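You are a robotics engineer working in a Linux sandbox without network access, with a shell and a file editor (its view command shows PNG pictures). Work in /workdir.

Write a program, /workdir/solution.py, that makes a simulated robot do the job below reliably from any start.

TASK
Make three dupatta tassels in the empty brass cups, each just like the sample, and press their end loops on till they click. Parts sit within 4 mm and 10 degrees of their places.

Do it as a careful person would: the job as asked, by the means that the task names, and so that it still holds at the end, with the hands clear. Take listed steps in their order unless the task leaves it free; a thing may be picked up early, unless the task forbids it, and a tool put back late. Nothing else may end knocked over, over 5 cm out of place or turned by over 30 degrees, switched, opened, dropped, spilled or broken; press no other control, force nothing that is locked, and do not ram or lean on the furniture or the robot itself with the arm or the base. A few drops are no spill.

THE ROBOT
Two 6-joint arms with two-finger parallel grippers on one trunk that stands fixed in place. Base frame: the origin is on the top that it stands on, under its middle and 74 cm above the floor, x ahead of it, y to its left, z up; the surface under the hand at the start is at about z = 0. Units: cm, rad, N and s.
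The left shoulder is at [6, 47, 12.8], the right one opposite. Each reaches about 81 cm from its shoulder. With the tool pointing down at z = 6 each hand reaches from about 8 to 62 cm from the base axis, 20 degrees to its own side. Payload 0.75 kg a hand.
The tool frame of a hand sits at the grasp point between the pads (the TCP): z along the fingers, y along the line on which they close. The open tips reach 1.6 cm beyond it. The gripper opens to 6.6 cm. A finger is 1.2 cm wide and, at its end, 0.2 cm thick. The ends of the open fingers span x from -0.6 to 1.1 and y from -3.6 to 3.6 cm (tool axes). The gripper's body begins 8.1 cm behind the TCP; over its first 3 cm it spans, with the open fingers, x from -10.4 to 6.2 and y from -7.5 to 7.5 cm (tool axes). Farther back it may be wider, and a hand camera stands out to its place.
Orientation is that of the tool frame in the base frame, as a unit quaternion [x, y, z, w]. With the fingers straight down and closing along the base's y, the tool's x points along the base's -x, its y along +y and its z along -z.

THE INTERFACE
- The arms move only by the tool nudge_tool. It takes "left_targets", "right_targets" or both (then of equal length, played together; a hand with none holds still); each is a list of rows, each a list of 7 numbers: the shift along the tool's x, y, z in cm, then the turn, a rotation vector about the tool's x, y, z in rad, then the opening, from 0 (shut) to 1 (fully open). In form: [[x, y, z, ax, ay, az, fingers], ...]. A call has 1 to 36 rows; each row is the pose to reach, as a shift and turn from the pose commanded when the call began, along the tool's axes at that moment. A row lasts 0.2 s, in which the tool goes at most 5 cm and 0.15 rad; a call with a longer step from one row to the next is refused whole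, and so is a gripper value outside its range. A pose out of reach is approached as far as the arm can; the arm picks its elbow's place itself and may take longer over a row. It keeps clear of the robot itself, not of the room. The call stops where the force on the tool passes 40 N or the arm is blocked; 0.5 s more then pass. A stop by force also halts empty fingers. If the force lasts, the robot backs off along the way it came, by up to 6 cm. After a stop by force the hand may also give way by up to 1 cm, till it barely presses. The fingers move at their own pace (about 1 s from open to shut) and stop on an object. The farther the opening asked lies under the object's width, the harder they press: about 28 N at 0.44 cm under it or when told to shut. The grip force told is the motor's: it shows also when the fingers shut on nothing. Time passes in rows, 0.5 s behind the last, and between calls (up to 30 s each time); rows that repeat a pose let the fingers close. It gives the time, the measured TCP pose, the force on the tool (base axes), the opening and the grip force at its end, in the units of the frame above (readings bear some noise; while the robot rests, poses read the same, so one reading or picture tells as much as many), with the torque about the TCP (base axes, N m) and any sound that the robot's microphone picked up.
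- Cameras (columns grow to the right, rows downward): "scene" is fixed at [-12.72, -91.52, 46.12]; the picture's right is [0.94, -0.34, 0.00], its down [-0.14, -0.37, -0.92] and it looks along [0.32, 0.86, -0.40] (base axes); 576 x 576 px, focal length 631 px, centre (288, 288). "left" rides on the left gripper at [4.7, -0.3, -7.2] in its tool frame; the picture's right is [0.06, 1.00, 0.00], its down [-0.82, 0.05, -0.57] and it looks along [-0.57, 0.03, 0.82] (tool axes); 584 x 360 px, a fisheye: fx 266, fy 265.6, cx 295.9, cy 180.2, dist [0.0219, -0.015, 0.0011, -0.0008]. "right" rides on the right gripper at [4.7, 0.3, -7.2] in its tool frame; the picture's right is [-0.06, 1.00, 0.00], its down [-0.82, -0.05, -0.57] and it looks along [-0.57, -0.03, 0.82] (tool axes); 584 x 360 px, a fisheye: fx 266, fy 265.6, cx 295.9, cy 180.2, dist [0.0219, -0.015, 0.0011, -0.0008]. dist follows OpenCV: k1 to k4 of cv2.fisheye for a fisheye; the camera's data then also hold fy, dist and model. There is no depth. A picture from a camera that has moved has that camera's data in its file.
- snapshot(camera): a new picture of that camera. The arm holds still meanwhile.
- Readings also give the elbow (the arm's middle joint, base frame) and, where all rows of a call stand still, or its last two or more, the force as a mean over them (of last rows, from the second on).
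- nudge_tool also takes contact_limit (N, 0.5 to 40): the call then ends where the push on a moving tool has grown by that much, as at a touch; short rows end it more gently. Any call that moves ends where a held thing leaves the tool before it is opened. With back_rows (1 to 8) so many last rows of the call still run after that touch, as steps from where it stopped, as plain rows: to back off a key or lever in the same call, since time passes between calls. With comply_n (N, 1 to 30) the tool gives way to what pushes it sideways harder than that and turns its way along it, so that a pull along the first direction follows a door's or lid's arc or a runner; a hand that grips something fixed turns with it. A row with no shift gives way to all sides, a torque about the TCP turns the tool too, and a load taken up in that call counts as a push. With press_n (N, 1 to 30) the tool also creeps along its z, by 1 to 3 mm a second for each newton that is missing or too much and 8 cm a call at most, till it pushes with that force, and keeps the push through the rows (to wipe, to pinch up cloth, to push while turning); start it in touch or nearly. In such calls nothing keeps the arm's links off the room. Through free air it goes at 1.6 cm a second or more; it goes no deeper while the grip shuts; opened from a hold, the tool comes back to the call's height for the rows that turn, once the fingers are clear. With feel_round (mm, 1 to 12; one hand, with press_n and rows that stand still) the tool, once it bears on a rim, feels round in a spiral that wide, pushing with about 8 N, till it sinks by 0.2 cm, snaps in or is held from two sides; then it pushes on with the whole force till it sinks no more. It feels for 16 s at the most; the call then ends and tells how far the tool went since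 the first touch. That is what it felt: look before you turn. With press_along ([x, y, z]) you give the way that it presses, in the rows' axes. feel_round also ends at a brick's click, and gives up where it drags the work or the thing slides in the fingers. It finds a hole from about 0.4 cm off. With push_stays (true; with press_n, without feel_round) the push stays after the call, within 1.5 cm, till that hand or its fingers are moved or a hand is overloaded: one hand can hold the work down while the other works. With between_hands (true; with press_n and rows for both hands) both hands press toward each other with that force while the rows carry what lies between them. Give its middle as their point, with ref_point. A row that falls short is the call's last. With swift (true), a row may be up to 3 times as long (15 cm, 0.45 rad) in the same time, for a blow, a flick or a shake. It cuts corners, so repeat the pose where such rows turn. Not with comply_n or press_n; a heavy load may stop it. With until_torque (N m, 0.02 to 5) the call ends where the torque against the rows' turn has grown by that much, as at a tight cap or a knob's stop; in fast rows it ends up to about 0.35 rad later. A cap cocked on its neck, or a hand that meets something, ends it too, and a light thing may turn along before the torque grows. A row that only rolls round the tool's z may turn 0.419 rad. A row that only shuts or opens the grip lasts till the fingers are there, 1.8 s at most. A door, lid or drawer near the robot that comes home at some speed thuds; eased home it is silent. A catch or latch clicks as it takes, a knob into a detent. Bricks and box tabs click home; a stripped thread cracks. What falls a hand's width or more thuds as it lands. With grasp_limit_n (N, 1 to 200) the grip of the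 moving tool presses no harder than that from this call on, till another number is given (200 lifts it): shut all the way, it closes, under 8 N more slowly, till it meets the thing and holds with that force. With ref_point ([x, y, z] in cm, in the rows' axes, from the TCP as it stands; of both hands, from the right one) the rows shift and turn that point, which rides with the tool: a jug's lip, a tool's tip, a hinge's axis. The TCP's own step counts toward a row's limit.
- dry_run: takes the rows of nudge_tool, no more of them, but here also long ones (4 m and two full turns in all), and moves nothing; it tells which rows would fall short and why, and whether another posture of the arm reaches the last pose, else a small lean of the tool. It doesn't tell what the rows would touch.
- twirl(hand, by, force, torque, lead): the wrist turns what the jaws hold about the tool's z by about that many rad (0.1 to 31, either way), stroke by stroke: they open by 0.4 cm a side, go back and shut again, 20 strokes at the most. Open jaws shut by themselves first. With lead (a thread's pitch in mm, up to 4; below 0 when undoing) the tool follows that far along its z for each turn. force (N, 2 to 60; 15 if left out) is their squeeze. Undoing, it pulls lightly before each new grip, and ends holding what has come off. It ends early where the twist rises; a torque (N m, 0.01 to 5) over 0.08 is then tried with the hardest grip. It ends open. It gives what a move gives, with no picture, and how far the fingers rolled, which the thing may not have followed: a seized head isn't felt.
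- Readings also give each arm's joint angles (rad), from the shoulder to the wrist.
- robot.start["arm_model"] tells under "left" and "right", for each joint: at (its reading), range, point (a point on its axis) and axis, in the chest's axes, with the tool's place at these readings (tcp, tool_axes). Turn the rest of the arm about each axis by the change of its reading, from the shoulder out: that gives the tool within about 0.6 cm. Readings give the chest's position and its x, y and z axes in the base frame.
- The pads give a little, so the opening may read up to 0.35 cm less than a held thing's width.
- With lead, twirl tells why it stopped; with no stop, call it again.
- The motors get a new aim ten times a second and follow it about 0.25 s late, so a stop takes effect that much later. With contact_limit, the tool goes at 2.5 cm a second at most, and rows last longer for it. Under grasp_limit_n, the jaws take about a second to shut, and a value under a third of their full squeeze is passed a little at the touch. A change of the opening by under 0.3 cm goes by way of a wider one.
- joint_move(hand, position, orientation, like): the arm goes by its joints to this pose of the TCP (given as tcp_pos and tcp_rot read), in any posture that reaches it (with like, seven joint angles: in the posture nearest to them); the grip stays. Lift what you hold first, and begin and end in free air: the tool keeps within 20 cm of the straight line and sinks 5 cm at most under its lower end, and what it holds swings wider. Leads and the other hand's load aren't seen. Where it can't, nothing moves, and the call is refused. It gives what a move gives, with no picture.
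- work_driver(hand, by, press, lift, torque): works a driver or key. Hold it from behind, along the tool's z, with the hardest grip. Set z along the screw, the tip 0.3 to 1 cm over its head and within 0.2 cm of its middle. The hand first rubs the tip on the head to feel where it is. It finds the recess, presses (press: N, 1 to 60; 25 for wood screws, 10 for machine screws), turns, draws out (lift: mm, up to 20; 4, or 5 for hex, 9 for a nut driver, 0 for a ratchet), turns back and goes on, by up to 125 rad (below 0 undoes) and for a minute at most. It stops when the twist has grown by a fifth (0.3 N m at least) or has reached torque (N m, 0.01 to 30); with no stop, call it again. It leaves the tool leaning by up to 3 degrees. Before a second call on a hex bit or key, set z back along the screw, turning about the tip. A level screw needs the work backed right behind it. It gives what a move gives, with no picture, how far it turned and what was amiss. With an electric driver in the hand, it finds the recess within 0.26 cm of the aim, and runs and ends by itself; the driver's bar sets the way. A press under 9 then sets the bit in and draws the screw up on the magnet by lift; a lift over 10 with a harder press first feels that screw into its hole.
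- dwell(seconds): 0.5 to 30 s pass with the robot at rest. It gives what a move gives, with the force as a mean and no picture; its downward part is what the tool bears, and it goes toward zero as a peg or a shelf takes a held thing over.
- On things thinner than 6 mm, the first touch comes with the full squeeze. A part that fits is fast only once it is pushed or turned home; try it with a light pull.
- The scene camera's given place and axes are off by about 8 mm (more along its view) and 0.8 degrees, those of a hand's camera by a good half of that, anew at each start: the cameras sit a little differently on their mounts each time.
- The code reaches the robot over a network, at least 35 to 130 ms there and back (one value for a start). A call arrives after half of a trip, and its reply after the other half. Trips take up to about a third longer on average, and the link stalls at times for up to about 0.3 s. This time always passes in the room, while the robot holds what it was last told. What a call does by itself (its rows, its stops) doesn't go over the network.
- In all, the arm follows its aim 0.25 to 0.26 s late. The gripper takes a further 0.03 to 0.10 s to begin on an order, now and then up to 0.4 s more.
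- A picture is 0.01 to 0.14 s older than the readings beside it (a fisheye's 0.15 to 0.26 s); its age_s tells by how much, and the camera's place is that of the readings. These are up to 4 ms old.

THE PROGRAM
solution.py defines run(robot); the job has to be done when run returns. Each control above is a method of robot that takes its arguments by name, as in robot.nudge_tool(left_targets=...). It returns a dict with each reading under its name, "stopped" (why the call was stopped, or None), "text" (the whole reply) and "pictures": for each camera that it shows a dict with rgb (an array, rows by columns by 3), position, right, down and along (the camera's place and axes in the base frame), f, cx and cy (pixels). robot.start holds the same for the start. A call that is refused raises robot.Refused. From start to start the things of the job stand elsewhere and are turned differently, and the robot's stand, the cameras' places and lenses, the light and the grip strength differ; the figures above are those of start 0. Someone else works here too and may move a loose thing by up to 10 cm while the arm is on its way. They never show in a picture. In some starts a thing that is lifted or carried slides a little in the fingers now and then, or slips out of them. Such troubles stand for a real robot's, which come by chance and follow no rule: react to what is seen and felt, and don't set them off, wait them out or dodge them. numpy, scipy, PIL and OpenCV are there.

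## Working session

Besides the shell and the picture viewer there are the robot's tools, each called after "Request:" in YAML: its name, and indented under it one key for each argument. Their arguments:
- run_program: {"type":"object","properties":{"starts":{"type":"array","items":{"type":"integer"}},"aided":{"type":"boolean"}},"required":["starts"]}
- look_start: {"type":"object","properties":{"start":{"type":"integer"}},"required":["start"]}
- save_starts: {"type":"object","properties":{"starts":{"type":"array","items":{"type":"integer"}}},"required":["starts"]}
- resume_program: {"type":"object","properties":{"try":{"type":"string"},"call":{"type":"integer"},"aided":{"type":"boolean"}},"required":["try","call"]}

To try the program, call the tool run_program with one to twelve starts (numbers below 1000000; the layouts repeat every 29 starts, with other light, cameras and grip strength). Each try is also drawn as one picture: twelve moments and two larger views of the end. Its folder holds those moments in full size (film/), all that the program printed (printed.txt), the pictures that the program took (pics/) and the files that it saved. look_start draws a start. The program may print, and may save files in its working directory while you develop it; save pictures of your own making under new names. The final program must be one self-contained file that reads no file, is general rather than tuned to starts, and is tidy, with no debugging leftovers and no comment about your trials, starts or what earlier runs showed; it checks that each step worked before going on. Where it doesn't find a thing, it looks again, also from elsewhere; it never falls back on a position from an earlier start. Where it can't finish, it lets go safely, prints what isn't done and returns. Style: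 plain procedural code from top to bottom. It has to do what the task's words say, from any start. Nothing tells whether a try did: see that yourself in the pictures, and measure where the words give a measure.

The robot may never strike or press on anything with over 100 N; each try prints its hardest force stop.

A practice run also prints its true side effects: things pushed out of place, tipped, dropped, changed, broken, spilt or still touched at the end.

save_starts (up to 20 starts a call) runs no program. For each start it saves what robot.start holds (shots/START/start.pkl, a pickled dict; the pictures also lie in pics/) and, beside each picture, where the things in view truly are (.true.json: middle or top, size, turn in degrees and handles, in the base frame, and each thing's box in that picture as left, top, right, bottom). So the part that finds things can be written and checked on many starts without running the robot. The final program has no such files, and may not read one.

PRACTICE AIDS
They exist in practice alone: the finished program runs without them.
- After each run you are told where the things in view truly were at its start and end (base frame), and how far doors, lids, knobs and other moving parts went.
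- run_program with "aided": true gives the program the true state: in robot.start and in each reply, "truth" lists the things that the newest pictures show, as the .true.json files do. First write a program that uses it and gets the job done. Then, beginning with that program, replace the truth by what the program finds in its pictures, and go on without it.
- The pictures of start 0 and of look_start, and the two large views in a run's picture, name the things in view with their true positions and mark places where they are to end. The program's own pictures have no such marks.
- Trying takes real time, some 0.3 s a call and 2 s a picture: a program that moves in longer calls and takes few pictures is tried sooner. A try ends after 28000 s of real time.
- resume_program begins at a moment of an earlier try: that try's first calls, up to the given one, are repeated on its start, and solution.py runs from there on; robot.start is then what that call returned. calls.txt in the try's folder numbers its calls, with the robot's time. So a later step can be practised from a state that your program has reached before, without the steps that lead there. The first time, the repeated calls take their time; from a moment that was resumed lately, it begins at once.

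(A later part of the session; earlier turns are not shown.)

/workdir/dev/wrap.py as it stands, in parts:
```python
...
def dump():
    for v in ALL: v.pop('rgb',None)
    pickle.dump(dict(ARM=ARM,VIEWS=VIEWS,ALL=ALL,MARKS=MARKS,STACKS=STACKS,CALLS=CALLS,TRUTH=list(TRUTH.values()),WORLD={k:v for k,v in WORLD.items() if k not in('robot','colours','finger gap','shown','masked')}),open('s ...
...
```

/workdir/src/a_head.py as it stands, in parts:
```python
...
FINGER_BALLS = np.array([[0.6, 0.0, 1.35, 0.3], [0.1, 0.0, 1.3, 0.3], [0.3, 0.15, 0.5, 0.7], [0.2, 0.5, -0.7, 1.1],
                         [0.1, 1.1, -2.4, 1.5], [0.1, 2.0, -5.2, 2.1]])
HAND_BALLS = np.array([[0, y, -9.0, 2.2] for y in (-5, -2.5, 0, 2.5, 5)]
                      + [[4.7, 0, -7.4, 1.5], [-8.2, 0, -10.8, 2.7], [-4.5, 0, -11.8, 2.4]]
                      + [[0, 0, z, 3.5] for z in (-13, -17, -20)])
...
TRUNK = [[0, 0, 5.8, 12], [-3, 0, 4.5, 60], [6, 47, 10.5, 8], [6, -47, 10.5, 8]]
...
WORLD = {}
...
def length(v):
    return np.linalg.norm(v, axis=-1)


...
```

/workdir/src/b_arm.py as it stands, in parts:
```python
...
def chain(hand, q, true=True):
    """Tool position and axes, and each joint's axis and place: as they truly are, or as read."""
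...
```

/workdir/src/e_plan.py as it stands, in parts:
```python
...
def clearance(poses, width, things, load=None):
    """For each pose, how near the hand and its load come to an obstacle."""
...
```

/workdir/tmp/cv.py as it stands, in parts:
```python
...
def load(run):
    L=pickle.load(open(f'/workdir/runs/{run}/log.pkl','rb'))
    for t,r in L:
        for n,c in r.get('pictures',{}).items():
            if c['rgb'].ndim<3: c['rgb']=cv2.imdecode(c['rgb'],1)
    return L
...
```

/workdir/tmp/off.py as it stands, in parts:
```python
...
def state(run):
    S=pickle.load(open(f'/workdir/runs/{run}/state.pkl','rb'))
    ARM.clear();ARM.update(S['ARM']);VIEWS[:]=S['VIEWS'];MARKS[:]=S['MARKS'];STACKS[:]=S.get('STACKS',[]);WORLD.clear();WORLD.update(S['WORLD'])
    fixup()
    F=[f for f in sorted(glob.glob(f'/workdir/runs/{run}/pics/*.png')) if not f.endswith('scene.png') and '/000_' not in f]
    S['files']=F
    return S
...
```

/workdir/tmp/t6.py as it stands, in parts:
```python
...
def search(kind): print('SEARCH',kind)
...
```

Request:
run_program:
  starts: [0,8]
  aided: true

```text
start 0: the program ran to its end; ended at 43 s after 704 calls; force stops 0; side effects: none; picture: runs/019_start0/film.png
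truly, at the start (base frame, cm): silk tassel middle [12.7, 33.3, 7.2], turned -92.0 degrees; bell cap middle [37.8, -34.5, 0.8], turned 45.0 degrees; large bead middle [5.5, -12.2, 1.2], turned -20.0 degrees; pearl bead middle [24.2, -47.6, 0.8], turned 19.0 degrees; silk tassel middle [12.5, 27.5, 7.2], turned -92.0 degrees; bell cap middle [26.3, -31.9, 1.2], turned 71.0 degrees; large bead middle [38.4, -13.4, 1.2], turned 138.0 degrees; pearl bead middle [29.2, -39.7, 1.2], turned -141.0 degrees; silk tassel middle [12.3, 21.7, 7.2], turned -92.0 degrees; bell cap middle [16.3, -1.9, 0.8], turned -82.0 degrees; large bead middle [35.0, -1.9, 1.2], turned -129.0 degrees; pearl bead middle [11.3, -12.0, 0.8], turned 1.0 degrees; end loop middle [30.2, -33.0, 1.7], turned -71.0 degrees; end loop middle [33.8, -40.5, 1.7], turned -132.0 degrees; end loop middle [1.5, -16.7, 1.3], turned 129.0 degrees; magnifying glass middle [56.5, 48.0, 0.9], turned -65.0 degrees
truly, at the end (base frame, cm): silk tassel middle [12.7, 33.3, 7.2], turned -92.0 degrees; bell cap middle [37.8, -34.5, 0.8], turned 45.0 degrees; large bead middle [5.5, -12.2, 1.2], turned -20.0 degrees; pearl bead middle [24.2, -47.6, 0.8], turned 19.0 degrees; silk tassel middle [12.5, 27.5, 7.2], turned -92.0 degrees; bell cap middle [26.3, -31.9, 1.2], turned 71.0 degrees; large bead middle [38.4, -13.4, 1.2], turned 138.0 degrees; pearl bead middle [29.2, -39.7, 1.2], turned -141.0 degrees; silk tassel middle [12.3, 21.7, 7.2], turned -92.0 degrees; bell cap middle [16.3, -1.9, 0.8], turned -82.0 degrees; large bead middle [35.0, -1.9, 1.2], turned -129.0 degrees; pearl bead middle [11.3, -12.0, 0.8], turned 1.0 degrees; end loop middle [30.2, -33.0, 1.7], turned -71.0 degrees; end loop middle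 [33.8, -40.5, 1.7], turned -132.0 degrees; end loop middle [1.5, -16.7, 1.3], turned 129.0 degrees; ball of yarn middle [53.1, -44.5, 10.5], turned -73.0 degrees

start 8: the program ran to its end; ended at 51 s after 704 calls; force stops 0; side effects: none; picture: runs/019_start8/film.png
truly, at the start (base frame, cm): silk tassel middle [23.8, 40.0, 7.2], turned -104.0 degrees; bell cap middle [20.5, -2.3, 0.8], turned 21.0 degrees; large bead middle [7.3, -25.6, 1.2], turned 105.0 degrees; pearl bead middle [10.6, -1.5, 0.8], turned 127.0 degrees; silk tassel middle [22.4, 34.4, 7.2], turned -104.0 degrees; bell cap middle [21.3, -28.0, 1.2], turned 46.0 degrees; large bead middle [19.3, -44.3, 1.2], turned -115.0 degrees; pearl bead middle [27.5, -31.9, 1.2], turned 36.0 degrees; silk tassel middle [21.0, 28.8, 7.2], turned -104.0 degrees; bell cap middle [43.1, -0.8, 0.8], turned 54.0 degrees; large bead middle [39.9, 7.8, 1.2], turned -178.0 degrees; pearl bead middle [8.4, -6.3, 0.8], turned -70.0 degrees; end loop middle [33.5, -26.2, 1.7], turned -151.0 degrees; end loop middle [30.7, -36.1, 1.7], turned -38.0 degrees; end loop middle [19.8, -23.7, 1.7], turned -112.0 degrees; spare bead middle [27.9, -16.6, 1.2], turned -90.0 degrees
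truly, at the end (base frame, cm): silk tassel middle [23.8, 40.0, 7.2], turned -104.0 degrees; bell cap middle [20.5, -2.3, 0.8], turned 21.0 degrees; large bead middle [7.3, -25.6, 1.2], turned 105.0 degrees; pearl bead middle [10.6, -1.5, 0.8], turned 127.0 degrees; silk tassel middle [22.4, 34.4, 7.2], turned -104.0 degrees; bell cap middle [21.3, -28.0, 1.2], turned 46.0 degrees; large bead middle [19.3, -44.3, 1.2], turned -115.0 degrees; pearl bead middle [27.5, -31.9, 1.2], turned 36.0 degrees; silk tassel middle [21.0, 28.8, 7.2], turned -104.0 degrees; bell cap middle [43.1, -0.8, 0.8], turned 54.0 degrees; large bead middle [39.9, 7.8, 1.2], turned -178.0 degrees; pearl bead middle [8.4, -6.3, 0.8], turned -70.0 degrees; end loop middle [33.5, -26.2, 1.7], turned -151.0 degrees; end loop middle [30.7, -36.1, 1.7], turned -38.0 degrees; end loop middle [19.8, -23.7, 1.7], turned -112.0 degrees; ball of yarn middle [53.1, -39.4, 10.5], turned -73.0 degrees
```

```bash
cd /workdir; head -c 2500 runs/019_start0/out.txt; cd tmp; python3 - <<'E'
from off import *
import re
from collections import Counter
D=sum([pickle.load(open(f'/workdir/runs/019_start{s}/dry.pkl','rb')) for s in(0,8)],[])
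for t,n in Counter(re.sub(r'[-\d.]+','#',d[5].split('\n')[0])[:260] for d in D).most_common(14): print(n,t)
E
```

```text
right [ 1.39  1.06  0.77  0.14  0.48 -0.19] 11 every row is in reach ['stopped', 'text', 'every row is in reach', 'truth', 'pictures']
right [ 1.19 -0.29  2.5   0.07  0.95  1.22] 5 every row is in reach ['stopped', 'text', 'every row is in reach', 'truth', 'pictures']
right [ 1.65 -0.02  2.32 -0.12  0.92 -0.82] 10 every row is in reach ['stopped', 'text', 'every row is in reach', 'truth', 'pictures']
right [ 0.7  -0.23  2.73 -0.6   0.3   0.97] 5 every row is in reach ['stopped', 'text', 'every row is in reach', 'truth', 'pictures']
left [ 1.19 -0.13  2.39 -0.15  0.89  1.65] 6 every row is in reach ['stopped', 'text', 'every row is in reach', 'truth', 'pictures']
right [ 0.41 -0.58  2.69  0.34  1.17  1.05] 5 right hand would fall short: row 5 (row 5: the arm would meet the robot's body; short by 3.9 cm and 0.157 rad; no clear posture reaches the last pose from here) ['stopped', 'text', 'right hand would fall short', 'truth', 'pictures']
right [ 1.21  0.11  2.08  0.4   1.11 -2.11] 12 every row is in reach ['stopped', 'text', 'every row is in reach', 'truth', 'pictures']
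right [ 0.55 -0.26  2.53 -0.23  0.88  1.64] 6 every row is in reach ['stopped', 'text', 'every row is in reach', 'truth', 'pictures']
left [ 1.75  0.04  2.39 -0.25  1.23 -0.32] 9 every row is in reach ['stopped', 'text', 'every row is in reach', 'truth', 'pictures']
right [ 1.54 -0.01  2.39 -0.41  1.26 -0.51] 9 every row is in reach ['stopped', 'text', 'every row is in reach', 'truth', 'pictures']
right [ 1.82  0.21  2.18 -0.39  1.04  2.43] 9 every row is in reach ['stopped', 'text', 'every row is in reach', 'truth', 'pictures']
END t 5.2 calls 704 pics 0 cpu 7
954 every row is in reach
96 right hand would fall short: row # (row #: the arm would meet the robot's body; short by # cm and # rad; no clear posture reaches the last pose from here; it does with the tool turned by [#, #, #] rad about the base axes)
81 right hand would fall short: row #, # (row #: the arm would meet the robot's body; short by # cm and # rad; no clear posture reaches the last pose from here)
69 right hand would fall short: row # (row #: the arm would meet the robot's body; short by # cm and # rad; no clear posture reaches the last pose from here)
47 right hand would fall short: row #, #, # (row #: the arm would meet the robot's body; short by # cm and # rad; no clear posture reaches the last pose from here)
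41 left hand would fall short: row # (row #: the arm would meet the robot's body; short by # cm and # rad; no clear posture reaches the last pose from here; it does with the tool turned by [#, #, #] rad about the base axes)
33 left hand would fall short: row #, # (row #: the arm would meet the robot's body; short by # cm and # rad; no clear posture reaches the last pose from here)
21 left hand would fall short: row # (row #: the arm would meet the robot's body; short by # cm and # rad; no clear posture reaches the last pose from here)
15 left hand would fall short: row #, #, # (row #: the arm would meet the robot's body; short by # cm and # rad; no clear posture reaches the last pose from here)
15 right hand would fall short: row #, # (row #: the arm would meet the robot's body; short by # cm and # rad; no clear posture reaches the last pose from here; it does with the tool turned by [#, #, #] rad about the base axes)
7 left hand would fall short: row #, # (row #: the arm would meet the robot's body; short by # cm and # rad; no clear posture reaches the last pose from here; it does with the tool turned by [#, #, #] rad about the base axes)
5 right hand would fall short: row #, #, #, # (row #: the arm would meet the robot's body; short by # cm and # rad; no clear posture reaches the last pose from here)
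4 right hand would fall short: row # (row #: the arm would meet the robot's body; short by # cm and # rad; another posture of the arm reaches the last pose)
4 left hand would fall short: row #, #, #, # (row #: the arm would meet the robot's body; short by # cm and # rad; no clear posture reaches the last pose from here)
```

```bash
cd /workdir/tmp; cat > q6.py <<'E'
from off import *
import re
from scipy.optimize import minimize
np.set_printoptions(suppress=True,precision=2,linewidth=200)
S=state('019_start0')
D=sum([pickle.load(open(f'/workdir/runs/019_start{s}/dry.pkl','rb')) for s in(0,8)],[])
def bad(d):
    t=d[5].split('\n')[0]
    if 'short' not in t: return 0
    rows=[int(x) for x in re.search(r'short: row ([\d, ]+)',t).group(1).replace(',',' ').split()]
    return 1 if d[4] in rows else 0
y=np.array([bad(d) for d in D])
finger=FINGER_BALLS+[0,1.8,0,0];balls=np.vstack([finger,finger*[1,-1,1,1],HAND_BALLS])
C=np.array([d[2]+balls[:,:3]@d[3].T for d in D]);J=np.array([chain(d[0],d[1])[3] for d in D]);Q=np.array([d[1] for d in D])
P=np.array([d[2] for d in D]);base=J[:,0]
near=length((P-base)[:,:2])<26.5
WORLD['clutter']={}
old=np.array([clearance([(d[2],d[3])],3.6,np.array(TRUNK))[0] for d in D])
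print('old model, own base:');
for nm,m in(('base',near),('trunk',~near)):
    print(nm,m.sum(),y[m].sum())
    for lo,hi in zip([-9,-2,-1,0,.5,1,2,3,4],[-2,-1,0,.5,1,2,3,4,99]):
        k=m&(old>=lo)&(old<hi);print('  ',lo,hi,k.sum(),y[k].sum())
m=near&(old>0)
for lo in np.arange(2.4,3.1,.05):
    k=m&(Q[:,2]>=lo)&(Q[:,2]<lo+.05);print(round(lo,2),k.sum(),y[k].sum())
pickle.dump((D,y,C,J,Q,P,near,old,balls),open('dryfeat.pkl','wb'))
E
python3 q6.py
```

```text
old model, own base:
base 1021 388
   -9 -2 139 139
   -2 -1 67 67
   -1 0 87 85
   0 0.5 36 35
   0.5 1 47 32
   1 2 80 27
   2 3 82 0
   3 4 84 0
   4 99 399 3
trunk 379 58
   -9 -2 47 41
   -2 -1 28 8
   -1 0 23 4
   0 0.5 13 0
   0.5 1 17 2
   1 2 33 0
   2 3 35 3
   3 4 28 0
   4 99 155 0
2.4 69 1
2.45 86 1
2.5 86 9
2.55 90 12
2.6 80 23
2.65 60 20
2.7 40 18
2.75 23 4
2.8 18 2
2.85 8 0
2.9 8 3
2.95 1 1
3.0 2 2
3.05 0 0
3.1 0 0
```

```bash
cd /workdir/tmp; cat > q7.py <<'E'
from off import *
from scipy.optimize import minimize
np.set_printoptions(suppress=True,precision=2,linewidth=200)
D,y,C,J,Q,P,near,old,balls=pickle.load(open('dryfeat.pkl','rb'))
def cyl(C,xy,r,top):
    a=length(C[...,:2]-xy[:,None,:2])-r;b=C[...,2]-top
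    return np.where(b>0,np.hypot(np.maximum(a,0),b),a)
def seg(C,A,B):
    d=(B-A)[:,None];t=np.clip(((C-A[:,None])*d).sum(-1)/(d*d).sum(-1),0,1);return length(C-A[:,None]-t[...,None]*d)
def model(p,m,parts=False):
    c,j=C[m],J[m]
    g=[cyl(c,j[:,0]+[p[5],0,0],p[0],p[1]),cyl(c,j[:,0],p[2],p[3]),seg(c,j[:,1],j[:,2])-p[4]]
    g=np.array(g)-balls[:,3]
    return g if parts else g.min((0,2))
m=near
def loss(p): return np.logaddexp(0,np.where(y[m],1,-1)*model(p,m)/.3).sum()
best=None
for p0 in([10.5,8,7,15,4,0],[12,5,8,16,3,0],[11,9,6,18,5,0]):
    r=minimize(loss,p0,method='Nelder-Mead',options=dict(maxfev=2500,xatol=.02,fatol=.02,initial_simplex=np.array([p0]+list(np.array(p0)+np.eye(6)*1.0))))
    g=model(r.x,m);print(r.x,round(r.fun),((g<0)!=y[m]).sum(),np.sort(g[y[m]==1])[-8:],np.sort(g[y[m]==0])[:8])
    if best is None or r.fun<best.fun: best=r
G=model(best.x,m,True);g=G.min((0,2))
for i in np.nonzero(((g>.3)&(y[m]==1))|((g<-.6)&(y[m]==0)))[0]:
    a,b=np.unravel_index(G[:,i].argmin(),G[:,i].shape);c=C[m][i,b]-J[m][i,0]*[1,1,0]
    print(y[m][i],round(g[i],1),'obst',a,'ball',b,balls[b],'at',c,'az',round(np.degrees(np.arctan2(abs(c[1]),c[0]))),Q[m][i])
E
python3 q7.py
```

```text
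[11.78  8.34  6.28 15.74  3.42  0.12] 134 39 [0.15 0.17 0.2  0.32 0.69 4.32 6.68 7.52] [-0.98 -0.7  -0.69 -0.59 -0.57 -0.57 -0.55 -0.47]
[11.78  8.35  6.23 14.65  1.63  0.12] 134 39 [0.15 0.17 0.2  0.32 0.69 4.32 6.68 7.52] [-0.98 -0.7  -0.69 -0.6  -0.58 -0.57 -0.55 -0.47]
[11.78  8.36  5.11 18.37  5.79  0.12] 134 39 [0.14 0.16 0.19 0.32 0.68 4.32 6.67 7.52] [-0.99 -0.71 -0.69 -0.6  -0.59 -0.58 -0.55 -0.47]
0 -1.0 obst 0 ball 17 [ 4.7  0.  -7.4  1.5] at [10.16  2.02  8.87] az 11 [-0.14 -0.45  2.78  0.02  0.74 -0.18]
1 0.7 obst 0 ball 4 [ 0.1  2.9 -2.4  1.5] at [ -3.59 -13.25   9.3 ] az 105 [ 1.78 -0.51  2.6  -0.04  1.06  2.03]
1 6.7 obst 0 ball 5 [ 0.1  3.8 -5.2  2.1] at [-1.91 19.34 12.62] az 96 [ 1.81 -0.29  2.42 -0.14  0.98 -1.73]
0 -0.7 obst 0 ball 12 [ 0.  -5.  -9.   2.2] at [ 0.38 13.27  8.48] az 88 [ 1.15 -0.12  2.71  0.8   0.83  0.78]
0 -0.7 obst 0 ball 11 [ 0.1 -3.8 -5.2  2.1] at [ -0.2  -13.12   8.79] az 91 [ 1.75 -0.35  2.65 -0.29  0.95 -1.03]
1 4.3 obst 0 ball 16 [ 0.   5.  -9.   2.2] at [-4.91 17.28 10.31] az 106 [ 2.04 -0.11  2.53 -0.43  0.75 -1.32]
1 0.3 obst 0 ball 9 [ 0.2 -2.3 -0.7  1.1] at [11.27  7.02  8.57] az 32 [ 0.14 -0.26  2.5   0.38  1.36  0.57]
1 7.5 obst 0 ball 5 [ 0.1  3.8 -5.2  2.1] at [ 4.44 20.96  7.09] az 78 [ 1.2   0.09  2.32  0.46  1.13 -2.53]
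```

```bash
cd /workdir/runs; f(){ awk -v n=$2 '/^MOVE/{b=""} {b=b"\n"$0} /MISSED/{c++; if(c==n){print b; exit}}' $1/out.txt | grep -v "^travel" | sed -E 's/array\(//; s/, dtype=float32\)//; s/  +/ /g' | cut -c1-170; }; f 018_start10 4;  f 018_start16 3
```

```text
MOVE cap [38.18 1.21 -0.02] to [32.12 11.7 1.8 ] left 26 rooms 1.0 4.1 headings [-144.91 -53.5 ] 312.0 call 225 pic 56
 sight cap (1.0, 1.0, 0.018, [ 0.16, -0.76, -0.51])
 located [-0. -0. 0.02] | T-e [ 0.42 0.4 -0. ] tilt 0
 sight cap (0.92, 1.0, 0.023, [ 0.16, -0.73, -0.49])
 located [-0.07 -0.01 -0. ] | T-e [0.49 0.41 0. ] tilt 0
 sink [-0.1 0.12 -0.06] 0
 centre [ 0.04 -0.06 -0.17]
 sight cap (0.86, 1.0, 0.002, [ 0.15, -0.69, -0.45])
 located [0.07 0.05 0. ] | T-e [0.42 0.36 0. ] tilt 0
 gripped 2.33 27.3 off [ 0.04 -0.06 -0.17] moved [-0.03 -0. 0.03]
 grasp | T-e [ 0.51 0.42 -0.03] tilt 1
 load [0.09 0.02 0.01] lean [ 0.07 -2.17 0.01] match 0.69 width 2.33 | T-e [ 0.53 0.38 -0.03] tilt 1
 load [-0. -0.01 -0. ] lean [-1.04 -1.36 0.54] match 0.89 width 2.33 | T-e [ 0.33 0.32 -0.04] tilt 1
 sight tassel (1.0, 0.32, 0.008, [ 0.87, 0.26, -1.12])
 located [-0.01 0.04 0. ] | T-e [ 0.21 0.44 -0.05] tilt 0
 tip [ 0.08 -0.01 12.9 ] guess [ 0.49 -0.42 12.9 ] 0.35 | T-tip [0.3 0.3] tilt 0
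 sink [0.09 0.01 0.42] 0
 sink [0.02 0.06 0.15] 0.03
 centre [0.03 0.06 0.05]
 centre [ 0. 0.01 -0.2 ]
 hover [ 0. 0.01 -0.2 ] | T-e [ 0.34 0.35 -0.1 ] tilt 1
 sink [ 0.09 -0.1 0.9 ] 0.15
 sink [ 0.11 -0.05 0.87] 0.34
 sink [ 0.05 -0.11 0.85] 0.5
 MISSED [ 0.05 -0.11 -0.05] | T-e [ 0.29 0.27 -0.05] tilt 3
 load [-0.02 -0. -0.01] lean [-3.9 -0.46 2.08] match 0.89 width 2.33 | T-e [0.34 0.29 0.01] tilt 3
 sight tassel (1.0, 0.32, 0.009, [ 0.87, 0.26, -1.1 ])
 located [-0.01 -0.01 0. ] | T-e [ 0.22 0.45 -0.05] tilt 0
 tip [ 0.06 -0.04 12.9 ] guess [ 0.45 -0.43 12.9 ] 0.35 | T-tip [0.32 0.33] tilt 0
 sink [ 0.01 -0.04 0.48] 0.11
 sink [0.13 0.13 0.13] 0.05
 centre [-0.06 0. 0.05]
 centre [-0.11 -0.04 -0.05]
 centre [-0.07 -0.01 -0.13]
 centre [ 0.07 0.09 -0.18]
 hover [ 0.07 0.09 -0.18] | T-e [ 0.31 0.28 -0.02] tilt 3
 sink [ 0.04 -0.06 0.91] 0.13
 sink [ 0.15 -0.11 0.89] 0.34
 sink [-0. -0.17 0.86] 0.49
 MISSED [-0. -0.17 -0.04] | T-e [ 0.38 0.33 -0.06] tilt 4
 load [-0.01 0. -0.01] lean [-5.07 -0.24 2.79] match 0.89 width 2.33 | T-e [ 0.31 0.33 -0.04] tilt 5
 sight tassel (1.0, 0.35, 0.006, [ 0.86, 0.27, -1.1 ])
 located [ 0.01 -0.03 0. ] | T-e [ 0.21 0.48 -0.05] tilt 0
 tip [ 0.06 -0.04 12.9 ] guess [ 0.49 -0.52 12.9 ] 0.35 | T-tip [0.32 0.34] tilt 0
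 sink [0.04 0.09 0.23] 0
 sink [-0.09 -0.07 0.06] 0.06
 centre [ 0.09 0.08 -0.09]
 centre [ 0.11 -0.04 -0.16]
 centre [-0.24 0.14 -0.36]
 centre [ 0.06 -0.09 -0.3 ]
 hover [ 0.06 -0.09 -0.3 ] | T-e [0.28 0.27 0. ] tilt 5
 sink [ 0.14 -0.21 0.88] 0.23
 sink [ 0.05 -0.09 0.8 ] 0.36
 sink [ 0.05 -0.01 0.72] 0.46
 MISSED [-0.07 0.15 -0.18] | T-e [ 0.29 0.29 -0.02] tilt 5

MOVE cap [ 34.92 -19.79 -0.03] to [22.69 6.86 1.8 ] right 18 rooms 0.6 1.8 headings [-1.74 57.78] 273.4 call 182 pic 54
 sight cap (0.82, 1.0, 0.017, [ 0.13, -0.62, -0.54])
 located [0.01 0.04 0.03] | T-e [-0.23 0.25 0. ] tilt 0
 sight cap (0.66, 1.0, 0.018, [ 0.16, -0.7 , -0.69])
 located [0.01 0.02 0. ] | T-e [-0.24 0.23 0. ] tilt 0
 sink [-0.03 0.01 0.25] 0
 sink [ 0.08 -0.01 -0.02] 0
 sight cap (0.59, 1.0, 0.021, [ 0.12, -0.59, -0.76])
 located [ 0.01 0.04 -0. ] | T-e [-0.25 0.19 0. ] tilt 0
 gripped 2.49 30.4 off [-0.03 0.08 -0.14] moved [-0.05 -0.03 -0.13]
 grasp | T-e [-0.2 0.17 0.13] tilt 0
 load [-0.15 0. -0.02] lean [-0.95 -1.04 0.33] match 0.78 width 2.49 | T-e [-0.21 0.25 0.13] tilt 0
 load [0.01 0. 0.01] lean [-0.87 -0.46 0.29] match 0.82 width 2.49 | T-e [-0.28 0.11 -0.04] tilt 0
 sight tassel (0.89, 0.48, -0.009, [ 0.78, 0.25, -1.04])
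 located [0.04 0.18 0. ] | T-e [-0.28 0. -0.05] tilt 0
 tip [ 0.02 -0.02 12.9 ] guess [ 0.27 0.39 12.9 ] 0.35 | T-tip [-0.21 0.16] tilt 0
 sink [-0.01 0. 0.43] 0.12
 sink [0.01 0.02 0.34] 0.3
 sink [ 0.04 -0.05 -0.06] 0.15
 centre [-0. -0.04 -0.04]
 hover [-0. -0.04 -0.04] | T-e [-0.25 0.09 0.04] tilt 0
 sink [0. 0.05 0.87] 0
 sink [-0.02 -0.03 0.86] 0.24
 sink [-0.02 0.02 0.87] 0.45
 MISSED [-0.02 0.02 -0.03] | T-e [-0.33 0.14 0.03] tilt 1
 load [-0. -0. -0.] lean [-0.61 -0.75 0.21] match 0.84 width 2.49 | T-e [-0.24 0.12 0.05] tilt 0
 sight tassel (0.89, 0.48, -0.011, [ 0.83, 0.27, -1.07])
 located [-0.01 -0. 0. ] | T-e [-0.28 0.01 -0.05] tilt 0
 tip [ 0.01 -0.02 12.9 ] guess [ 0.24 0.38 12.9 ] 0.35 | T-tip [-0.2 0.16] tilt 0
 sink [-0.02 0.04 0.31] 0.13
 sink [-0.02 0.04 0.29] 0.39
 sink [-0.02 -0.1 -0.33] 0
 centre [-0.07 -0.09 -0.32]
 centre [-0.06 -0.01 -0.26]
 centre [-0.05 0. -0.22]
 hover [-0.05 0. -0.22] | T-e [-0.19 0.17 0.02] tilt 1
 sink [0.17 0.07 1.09] 0.36
 sink [0.05 0.13 0.86] 0.31
 sink [-0.15 0.07 0.87] 0.51
 MISSED [-0.15 0.07 -0.03] | T-e [-0.19 0.3 -0.07] tilt 4
 load [-0.06 -0.02 -0.02] lean [-4.27 0.37 1.58] match 0.89 width 2.4 | T-e [-0.15 0.28 -0.04] tilt 4
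 sight tassel (0.89, 0.48, -0.016, [ 0.83, 0.26, -1.03])
 located [-0.01 0.02 0. ] | T-e [-0.26 -0.01 -0.05] tilt 0
 tip [-0.01 -0.02 12.9 ] guess [ 0.21 0.43 12.9 ] 0.35 | T-tip [-0.18 0.16] tilt 0
 sink [0.01 0.04 0.51] 0.28
 sink [-0.04 -0. 0.12] 0.14
 hover [-0.04 -0. 0.12] | T-e [-0.19 0.2 -0.12] tilt 5
 sink [-0.05 -0.01 1.27] 0.2
 sink [-0.01 0.03 0.88] 0.02
 sink [0.01 0.06 0.86] 0.24
 sink [-0.01 -0.07 0.79] 0.38
 sink [-0.03 -0.08 0.72] 0.48
 MISSED [-0.14 -0.25 -0.18] | T-e [-0.2 0.28 -0.12] tilt 4
```

```bash
cd /workdir/runs; f(){ awk -v n=$2 '/^MOVE/{b=""} {b=b"\n"$0} /MISSED/{c++; if(c==n){print b; exit}}' $1/out.txt | grep -v "^travel" | sed -E 's/array\(//; s/, dtype=float32\)//; s/  +/ /g' | cut -c1-170; }; f 018_start3 1;  f 018_start9 1; f 018_start1 1;  f 018_start10 1
```

```text
MOVE cap [41.96 3.88 -0.01] to [27.78 16.65 1.8 ] left 18 rooms 4.3 4.4 headings [-50.18 -54.33] 192.7 call 136 pic 41
 sight cap (1.0, 1.0, 0.008, [ 0.16, -0.71, -0.45])
 located [0.01 0.07 0.01] | T-e [-0.26 0.46 -0. ] tilt 0
 sight cap (0.92, 1.0, 0.011, [ 0.18, -0.7 , -0.52])
 located [-0.01 0.02 0. ] | T-e [-0.26 0.43 -0. ] tilt 0
 sink [-0.13 0.06 -0.03] 0
 sight cap (0.9, 1.0, 0.012, [ 0.18, -0.71, -0.67])
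 located [-0.03 -0.01 -0. ] | T-e [-0.22 0.44 0. ] tilt 0
 gripped 2.53 25.1 off [-0.11 0.03 -0.01] moved [ 0.01 -0. -0.01]
 grasp | T-e [-0.2 0.46 0.01] tilt 0
 load [-0.01 0.01 -0.01] lean [ 1.16 -1.16 -0.35] match 0.81 width 2.53 | T-e [-0.19 0.45 0.06] tilt 0
 load [ 0. -0.01 0. ] lean [ 1.8 -1.23 -0.54] match 0.83 width 2.53 | T-e [-0.25 0.39 -0.02] tilt 0
 sight tassel (0.94, 0.42, -0.002, [ 0.92, 0.27, -1.07])
 located [-0.08 0. 0. ] | T-e [-0.41 0.52 -0.05] tilt 0
 tip [-0.01 -0.04 12.9 ] guess [ 0.36 -0.47 12.9 ] 0.35 | T-tip [-0.27 0.39] tilt 0
 sink [0.07 0.11 0.54] 0.02
 sink [ 0.02 0.07 -0.01] 0
 centre [-0.03 -0.02 -0.07]
 hover [-0.03 -0.02 -0.07] | T-e [-0.29 0.36 -0.03] tilt 0
 sink [ 0.14 -0.02 0.93] 0.05
 sink [-0.02 -0.2 0.86] 0.22
 sink [ 0.06 -0. 0.58] 0.14
 sink [-0.03 0.15 0.19] 0
 sink [-0.03 0.03 -0. ] 0
 sight tassel (0.82, 0.42, 0.005, [ 0.87, 0.24, -1.14])
 located [-0.2 0.15 0. ] | T-e [-0.41 0.57 0.05] tilt 3
 entered True [-0.03 0.03 -0.9 ] pin moved [-0.56 0.42 0. ] | T-e [ 0. -0.09 -0.3 ] tilt 41
 MISSED [-0.03 0.03 -0.9 ] | T-e [ 0. -0.09 -0.3 ] tilt 41

MOVE cap [22.78 8.43 -0.01] to [32.45 12.07 1.8 ] left 18 rooms 3.3 4.4 headings [-66.48 -52.86] 205.9 call 142 pic 41
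 sight cap (0.98, 1.0, 0.02, [ 0.17, -0.73, -0.54])
 located [0.03 0.03 0.01] | T-e [-0.01 -0.05 -0. ] tilt 0
 sight cap (0.94, 1.0, 0.013, [ 0.17, -0.71, -0.47])
 located [-0.03 0.02 -0. ] | T-e [ 0.01 -0.08 0. ] tilt 0
 sink [-0.03 -0.03 0.24] 0
 sink [ 0.07 -0.04 0. ] 0.0
 sight cap (0.89, 1.0, 0.013, [ 0.17, -0.75, -0.51])
 located [ 0.04 -0. -0. ] | T-e [-0.02 -0.07 0. ] tilt 0
 gripped 2.55 33.3 off [-0.05 0.04 -0.11] moved [-0.06 0.03 -0.12]
 grasp | T-e [ 0.04 -0.12 0.12] tilt 0
 load [-0.09 0. -0.09] lean [ 1.22 -0.64 -0.38] match 0.83 width 2.55 | T-e [ 0.01 -0.06 0.09] tilt 0
 load [-0.01 0.01 -0. ] lean [0. 0.69 0. ] match 0.82 width 2.55 | T-e [-0.13 -0.04 0.04] tilt 0
 sight tassel (1.0, 0.38, -0.008, [ 0.89, 0.3 , -1.12])
 located [-0.04 0.03 0. ] | T-e [-0.17 0.02 -0.05] tilt 0
 tip [ 0.16 0.01 12.9 ] guess [ 0.61 -0.25 12.9 ] 0.35 | T-tip [-0.11 -0.08] tilt 0
 sink [0. 0.06 0.48] 0.02
 sink [0.06 0.06 0.1 ] 0
 centre [-0.03 -0.05 0.01]
 hover [-0.03 -0.05 0.01] | T-e [-0.1 -0.05 -0.01] tilt 0
 sink [0.09 0.07 0.92] 0
 sink [ 0.11 -0.07 0.82] 0.15
 sink [ 0.08 -0.07 0.8 ] 0.35
 sink [ 0.02 -0.01 0.65] 0.38
 sink [-0.08 0.02 0.45] 0.35
 sink [-0.13 0.01 0.42] 0.51
 MISSED [-0.13 0.01 -0.48] | T-e [ 0.21 -0.61 -0.22] tilt 36

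MOVE cap [ 34.04 -13.92 -0.03] to [28.05 -0.18 1.8 ] right 18 rooms 1.2 1.6 headings [49.71 64.78] 244.8 call 167 pic 48
 sight cap (1.0, 1.0, 0.006, [ 0.17, -0.75, -0.4 ])
 located [-0.01 0. 0.03] | T-e [-0.53 0.22 -0. ] tilt 0
 sight cap (0.91, 1.0, 0.013, [ 0.16, -0.7 , -0.48])
 located [-0.02 0.01 0. ] | T-e [-0.51 0.21 -0. ] tilt 0
 sink [0. 0. 0.18] 0.11
 sink [-0.04 -0.05 0.04] 0.13
 sight cap (0.91, 1.0, 0.011, [ 0.15, -0.68, -0.71])
 located [-0. -0.02 -0. ] | T-e [-0.51 0.23 0. ] tilt 0
 gripped 2.38 32.9 off [ 0.02 0.04 -0.02] moved [ 0.07 0.02 -0.06]
 grasp | T-e [-0.49 0.21 0.06] tilt 1
 load [-0.06 -0.01 -0.04] lean [ 2.46 -0.64 -0.73] match 0.93 width 2.38 | T-e [-0.48 0.24 0.12] tilt 1
 load [0.01 0. 0. ] lean [ 0.16 -0.06 -0.05] match 0.82 width 2.38 | T-e [-0.61 0.26 -0.01] tilt 2
 sight tassel (1.0, 0.42, -0.006, [ 0.75, 0.26, -1.02])
 located [0.02 0.2 0. ] | T-e [-0.68 0.13 -0.05] tilt 0
 tip [-0.04 0.02 12.9 ] guess [ 0.07 0.42 12.9 ] 0.35 | T-tip [-0.61 0.26] tilt 0
 centre [-0.08 0.02 -0.05]
 centre [ 0.03 0.03 -0.03]
 hover [ 0.03 0.03 -0.03] | T-e [-0.58 0.16 0.03] tilt 1
 sink [-0.03 0.02 1.15] 0.22
 sink [-0.06 -0.01 0.77] 0.05
 sink [-0.02 -0.09 0.53] 0.05
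 sink [-0.03 0.07 0.15] 0
 sink [-0.16 -0.07 0.1 ] 0.1
 sink [ 0. -0.16 0.12] 0.2
 sink [ 0.09 -0.05 0.19] 0.35
 sink [-0.02 0.21 0.28] 0.56
 MISSED [-0.02 0.21 -0.62] | T-e [-0.53 0.2 0.02] tilt 2

MOVE cap [ 47.14 -11.77 -0.05] to [32.1 4.69 1.8 ] right 18 rooms 2.4 1.7 headings [40.58 63.21] 254.6 call 180 pic 48
 sight cap (1.0, 1.0, 0.006, [ 0.17, -0.73, -0.42])
 located [0. 0. 0.05] | T-e [ 0.46 0.36 -0. ] tilt 0
 sight cap (0.98, 1.0, 0.014, [ 0.17, -0.73, -0.49])
 located [-0.02 0.04 0. ] | T-e [ 0.48 0.32 -0. ] tilt 0
 sink [ 0.04 -0.04 0.14] 0
 sink [ 0. -0.08 -0.09] 0
 sight cap (0.9, 1.0, 0.008, [ 0.16, -0.65, -0.52])
 located [-0. -0.02 -0. ] | T-e [0.49 0.34 0. ] tilt 0
 gripped 2.35 27.4 off [-0.08 0.05 -0.18] moved [ 0.01 0. -0.11]
 grasp | T-e [0.44 0.38 0.11] tilt 0
 load [-0.05 0. -0.03] lean [ 0.05 0.62 -0.01] match 0.88 width 2.35 | T-e [0.51 0.41 0.07] tilt 0
 load [-0. 0. 0.] lean [ 0.05 0.67 -0.01] match 0.85 width 2.35 | T-e [0.42 0.33 0. ] tilt 0
 sight tassel (0.94, 0.45, -0.004, [ 0.82, 0.26, -1.02])
 located [-0.01 0.2 0. ] | T-e [ 0.36 0.22 -0.05] tilt 0
 tip [-0.04 -0.03 12.9 ] guess [ 0.12 0.26 12.9 ] 0.35 | T-tip [0.44 0.34] tilt 0
 sink [-0.03 0.01 0.44] 0.23
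 sink [-0.05 -0.08 -0.05] 0
 centre [ 0.03 0.02 -0. ]
 hover [ 0.03 0.02 -0. ] | T-e [0.37 0.37 0. ] tilt 0
 sink [-0.04 0.03 1.05] 0.1
 sink [0.02 0.01 0.77] 0.05
 sink [ 0.05 -0.06 0.7 ] 0.22
 sink [-0.18 0.04 0.16] 0
 sink [ 0.23 -0.13 0.17] 0.17
 sink [0.02 0.02 0.2 ] 0.33
 sink [-0.09 0.09 0.22] 0.49
 MISSED [-0.09 0.09 -0.68] | T-e [ 0.4 0.31 -0.02] tilt 0
```

```bash
cd /workdir/runs; g(){ awk -v n=$2 '/^MOVE|^RELAY/{b=""} {b=b"\n"$0} /MISSED/{c++; if(c==n){print b; exit}}' $1/out.txt | grep -v "^travel" | sed -E 's/array\(//; s/, dtype=float32\)//; s/  +/ /g' | cut -c1-170; }; g 018_start1 2 | grep -v sight; grep -A32 "MISSED.*-3.57" 018_start1/out.txt | grep -vE "sight|travel|centre|sink"| cut -c1-170;  g 018_start4 1 | grep -vE "sight|centre";  grep -A32 "MISSED" 018_start4/out.txt | grep -vE "sight|travel|centre|sink"| cut -c1-170; g 018_start9 9 | grep -v sight
```

```text
MOVE loop [ 38.12 -25.67 -0. ] to [28. -7.17 1.8 ] right 18 rooms 0.1 4.9 headings [364.55 121.08] 712.0 call 536 pic 135
 located [-0.02 -0. 0. ] | T-e [-0.49 0.28 -0. ] tilt 0
 located [-0.02 0.01 0. ] | T-e [-0.47 0.26 -0. ] tilt 0
 ring [153.13 152.98] {'name': 'end loop', 'centre': [37.6, -25.4, 1.3], 'size': [1.4, 1.3, 2.6], 'yaw': 153.0, 'tilt': 0, 'foot_top_z': [0.0, 2.6]}
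 sink [-0.07 -0.13 0.14] 0
 sink [-0.06 -0.02 -0.05] 0
 located [0.29 0.04 0. ] | T-e [-0.76 0.22 -0. ] tilt 0
 gripped 1.18 33.1 off [-0.21 -0.07 0.04] moved [0.11 0.1 0.02]
 grasp | T-e [-0.79 0.25 -0.02] tilt 0
 load [ 0.11 -0.01 0.48] lean [-0. -0. 0.] match 0.96 width 1.18 | T-e [-0.78 0.21 -0.05] tilt 0
 load [ 0.01 -0. 0. ] lean [-0. 0. 0.] match 1.0 width 1.17 | T-e [-0.29 -0.09 0.46] tilt 0
 located [0.03 0.01 0. ] | T-e [-0.5 0.2 0.05] tilt 0
 tip [ 0.01 -0.17 12.9 ] guess [-0. -0.04 12.9 ] 0.72 | T-tip [-0.52 0.33] tilt 0
 sink [ 0.03 -0.05 0.38] 0
 sink [-0.08 0.12 0.1 ] 0.03
 centre [ 0.03 -0.12 -0.1 ]
 centre [-0.16 0.07 -0.25]
 centre [ 0.12 0.07 -0.26]
 centre [-0.01 -0.01 -0.27]
 hover [-0.01 -0.01 -0.27] | T-e [-0.29 -0.1 0.47] tilt 1
 sink [0.14 0.03 0.16] 0
 sink [ 0. 0.11 -0.08] 0
 located [-0.06 0.06 0. ] | T-e [-0.54 0.24 0.05] tilt 1
 entered True [ 0. 0.11 -0.48] pin moved [-0.08 0.08 0. ] | T-e [-0.31 -0.11 0.48] tilt 1
 press 0 [-0.19 0.03 -0.25] [3.6, 5.5, 7.2] 1.16 | T-e [-0.12 -0.34 0.5 ] tilt 26
 press 3 [ 0.15 -0.42 -0.56] [0.7, 0.1, 3.6] 1.16 | T-e [-0.13 -0.31 0.52] tilt 25
 press 6 [ 0.27 -0.72 -0.93] [-0.4, -2.4, 3.4] 1.16 | T-e [-0.16 -0.33 0.48] tilt 24
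 press 9 [ 0.52 -0.92 -1.05] [3.7, 4.4, 12.5] 1.16 | T-e [-0.18 -0.35 0.5 ] tilt 23
 press 12 [ 0.74 -1.18 -1.17] [0.5, 0.6, 10.5] 1.16 | T-e [-0.19 -0.4 0.53] tilt 30
 press 16 [ 0.97 -1.97 -2.44] [1.7, 1.7, 4.1] 1.16 | T-e [-0.12 -0.37 0.59] tilt 33
 press 20 [ 1.38 -2.41 -2.89] [-0.2, -0.3, 2.8] 1.16 | T-e [-0.1 -0.37 0.55] tilt 31
 MISSED [ 1.34 -2.44 -3.57] | T-e [-0.07 -0.33 0.58] tilt 31
  MISSED [ 1.34 -2.44 -3.57] | T-e [-0.07 -0.33  0.58] tilt 31
  load [-0.15 -0.01  0.03] lean [39.27 -0.    1.22] match 0.9 width 1.16 | T-e [-0.14 -0.37  0.5 ] tilt 39
TURNED loop 39 | T-e [-0.58  0.35  0.8 ] tilt 39 call 570 pic 142
  refit 1.0 1.8 15.000000000000009
  load [-0.06  0.   -0.04] lean [-3.77  0.   -1.36] match 0.83 width 1.16 | T-e [-0.53  0.26  0.83] tilt 1
  tip [ 0.02 -0.02 12.9 ] guess [ 0.   0.  12.9] 0.0 | T-tip [-0.62  0.18] tilt 0
  hover [-0.   -0.02  0.15] | T-e [-0.42  0.21  0.76] tilt 1
  entered True [-0.01  0.   -0.35] pin moved None | T-e [-0.41  0.19  0.75] tilt 1
  press 0 [-0.03 -0.05 -0.34] [-2.2, -7.3, -0.1] 1.16  | T-e [-0.49  0.22  0.79] tilt 1
  press 3 [-0.42  0.09 -0.69] [-0.3, -4.5, 0.5] 1.16  | T-e [-0.43  0.2   0.74] tilt 1
SOUND 583 snap

MOVE loop [ 38.4 -49.95 -0. ] to [27.59 -7.1 1.8 ] right 18 rooms 1.8 5.3 headings [330.83 76.58] 613.5 call 480 pic 121
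 located [-0.01 -0.02 0. ] | T-e [0.01 0.27 0. ] tilt 0
 located [ 0.01 -0.02 0. ] | T-e [-0. 0.3 -0. ] tilt 0
 sink [ 0.02 -0.07 0.13] 0
 sink [0.05 0.02 0.02] 0.02
 located [-0.02 0.02 -0. ] | T-e [0.02 0.28 0. ] tilt 0
 gripped 1.2 26.8 off [ 0.01 -0.04 -0.04] moved [-0.03 0.02 -0.06]
 grasp | T-e [0.04 0.22 0.06] tilt 0
 load [-0.06 -0.02 -0.09] lean [-3.77 0. 1.37] match 1.0 width 1.2 | T-e [-0.02 0.22 0.01] tilt 0
 load [ 0.06 -0. 0.02] lean [11.75 0. -2.48] match 0.8 width 1.2 | T-e [-0.09 0.21 -0.06] tilt 0
TURNED loop 12 | T-e [-0.03 0.48 -0.04] tilt 0 call 493 pic 126
 refit 1.3 4.0 0.0
 load [-0.05 0.03 -0.03] lean [-15.52 -0. 3.85] match 0.95 width 1.2 | T-e [-0.09 0.33 -0.06] tilt 12
TURNED loop 16 | T-e [-0.16 -0.02 -0. ] tilt 12 call 495 pic 127
 load [ 0.01 -0.03 0.01] lean [-0. 0. 0.] match 1.0 width 1.2 | T-e [-0.08 0.17 -0.11] tilt 3
 located [0.08 0.08 0. ] | T-e [-0.11 0.16 0.05] tilt 0
 tip [ 0.22 0.33 12.9 ] guess [ 0.03 -0.07 12.9 ] 0.72 | T-tip [-0.31 -0.23] tilt 0
 sink [-0.02 -0.06 0.76] 0
 sink [-0.01 -0.05 0.36] 0
 sink [0.02 0.02 0.13] 0.07
 hover [0.02 0.02 0.13] | T-e [-0.11 0.11 -0.03] tilt 4
 sink [-0.02 0.09 0.66] 0.09
 sink [-0.01 0.08 0.44] 0.1
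 sink [-0.01 0.08 0.43] 0.31
 sink [0.06 0.13 0.32] 0.39
 sink [ 0.09 -0.06 0.18] 0.42
 sink [-0.09 0.02 0.06] 0.4
 located [-0.2 -0.3 0. ] | T-e [-0.11 0.16 0.05] tilt 2
 entered True [-0.09 0.02 -0.34] pin moved [-0.28 -0.41 0. ] | T-e [-0. 0.41 0.04] tilt 19
 press 0 [ 0.02 -0.09 -0.1 ] [1.1, 1.5, 5.8] 1.2 | T-e [-0.01 0.41 0.05] tilt 21
 press 3 [ 0.01 -0.11 -0.21] [2.5, 3.0, 10.2] 1.2 | T-e [-0.1 0.43 0.06] tilt 21
 press 6 [-0.04 -0.19 -0.26] [0.6, 1.9, 10.7] 1.2 | T-e [-0.04 0.4 0.01] tilt 21
 press 9 [-0.04 -0.27 -0.26] [-0.5, 2.1, 14.8] 1.2 | T-e [-0.04 0.37 0.01] tilt 21
 press 12 [ 0.09 -0.41 -0.25] [3.4, 6.4, 19.8] 1.2 | T-e [-0.07 0.4 0. ] tilt 21
 press 16 [ 0.03 -0.66 -0.28] [0.0, 2.9, 23.4] 1.2 | T-e [-0. 0.44 0.03] tilt 22
 press 20 [ 0.05 -0.69 -0.3 ] [4.9, 11.5, 31.1] 1.2 | T-e [-0.03 0.37 0.05] tilt 22
 MISSED [ 0.06 -0.65 -0.84] | T-e [-0.03 0.43 0.04] tilt 22
  MISSED [ 0.06 -0.65 -0.84] | T-e [-0.03  0.43  0.04] tilt 22
  load [-0.06 -0.04 -0.1 ] lean [-22.49   0.    16.34] match 0.95 width 1.2 | T-e [-0.04  0.4   0.03] tilt 20
TURNED loop 28 | T-e [-0.16 -0.2   0.19] tilt 20 call 519 pic 130
  refit 1.2 1.8 0.0
  load [0.   0.04 0.  ] lean [ 34.03   0.   -19.64] match 0.92 width 1.2 | T-e [-0.13  0.15 -0.12] tilt 8
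TURNED loop 39 | T-e [0.04 0.97 0.19] tilt 8 call 521 pic 131
  refit 1.2 1.8 0.0
  load [-0.06 -0.03 -0.07] lean [-15.21  -0.     4.93] match 0.8 width 1.2 | T-e [ 0.03  0.48 -0.21] tilt 32
TURNED loop 16 | T-e [-0.04  0.12 -0.16] tilt 32 call 523 pic 132
  located [0.28 0.48 0.  ] | T-e [-0.09  0.08  0.05] tilt 0
  tip [ 0.35  0.74 12.9 ] guess [ 0.13  0.17 12.9 ] 0.72 | T-tip [-0.34 -0.43] tilt 0
  hover [ 0.03  0.01 -0.16] | T-e [-0.07  0.35 -0.14] tilt 16
  located [0.13 0.04 0.  ] | T-e [-0.12  0.13  0.05] tilt 1
  entered True [ 0.02  0.04 -0.37] pin moved [0.18 0.06 0.  ] | T-e [-0.06  0.31 -0.23] tilt 17
  press 0 [-0.01  0.06  0.14] [-0.7, -2.3, 5.3] 1.2  | T-e [-0.13  0.39 -0.19] tilt 16
  press 3 [0.05 0.02 0.09] [0.9, 2.5, 9.8] 1.2  | T-e [-0.08  0.33 -0.14] tilt 16
  press 6 [-0.07 -0.12  0.02] [0.7, 3.4, 12.6] 1.2  | T-e [-0.07  0.26 -0.17] tilt 11
SOUND 537 snap
  press 9 [ 0.04 -0.4  -0.17] [0.2, 1.2, 14.6] 1.2 snap | T-e [-0.17  0.22  0.02] tilt 2

MOVE cap [17.88 6.06 0. ] to [32.44 -1.95 1.8 ] right 18 rooms 4.1 4.2 headings [77.38 59.59] 477.7 call 365 pic 80
 located [-0.02 0.03 0. ] | T-e [ 0.04 -0.09 -0. ] tilt 0
 located [-0.04 -0.05 0. ] | T-e [ 0.08 -0.04 -0. ] tilt 0
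 sink [-0. -0.04 0.68] 0.18
 sink [-0.02 -0.01 0.44] 0.21
 sink [-0.04 -0.04 0.25] 0.28
 sink [-0.01 -0.02 0.09] 0.32
 located [ 0.05 0.07 -0. ] | T-e [ 0.03 -0.11 0. ] tilt 0
 gripped 2.51 33.2 off [-0.1 0.06 0.08] moved [ 0.09 -0.04 -0.05]
 grasp | T-e [ 0.08 -0.07 0.05] tilt 0
 load [-0.02 -0. -0.01] lean [-0.37 1.69 0.14] match 0.78 width 2.51 | T-e [ 0. 0. -0.01] tilt 0
 load [-0. 0.01 -0. ] lean [-0.85 1.58 0.29] match 0.77 width 2.51 | T-e [-0.03 0.01 0.15] tilt 0
 located [-0.01 0.12 0. ] | T-e [-0.07 -0.07 -0.05] tilt 0
 tip [ 0.05 -0.13 12.9 ] guess [ 0.34 0.04 12.9 ] 0.35 | T-tip [0. 0.07] tilt 0
 sink [-0.07 0.16 1.39] 0.31
 sink [0.05 0.07 1.41] 0.57
 centre [-0.05 -0.13 1.42]
 centre [ 0.07 -0.17 1.49]
 centre [-0.19 0.01 1.55]
 centre [ 0.18 -0.1 1.79]
 hover [ 0.18 -0.1 1.79] | T-e [-0. 0.03 0.11] tilt 0
 sink [0.05 0.1 3.04] 0.3
 sink [0.02 0.1 3.08] 0.53
 MISSED [0.02 0.1 2.18] | T-e [-0.05 0.03 0.12] tilt 1
```

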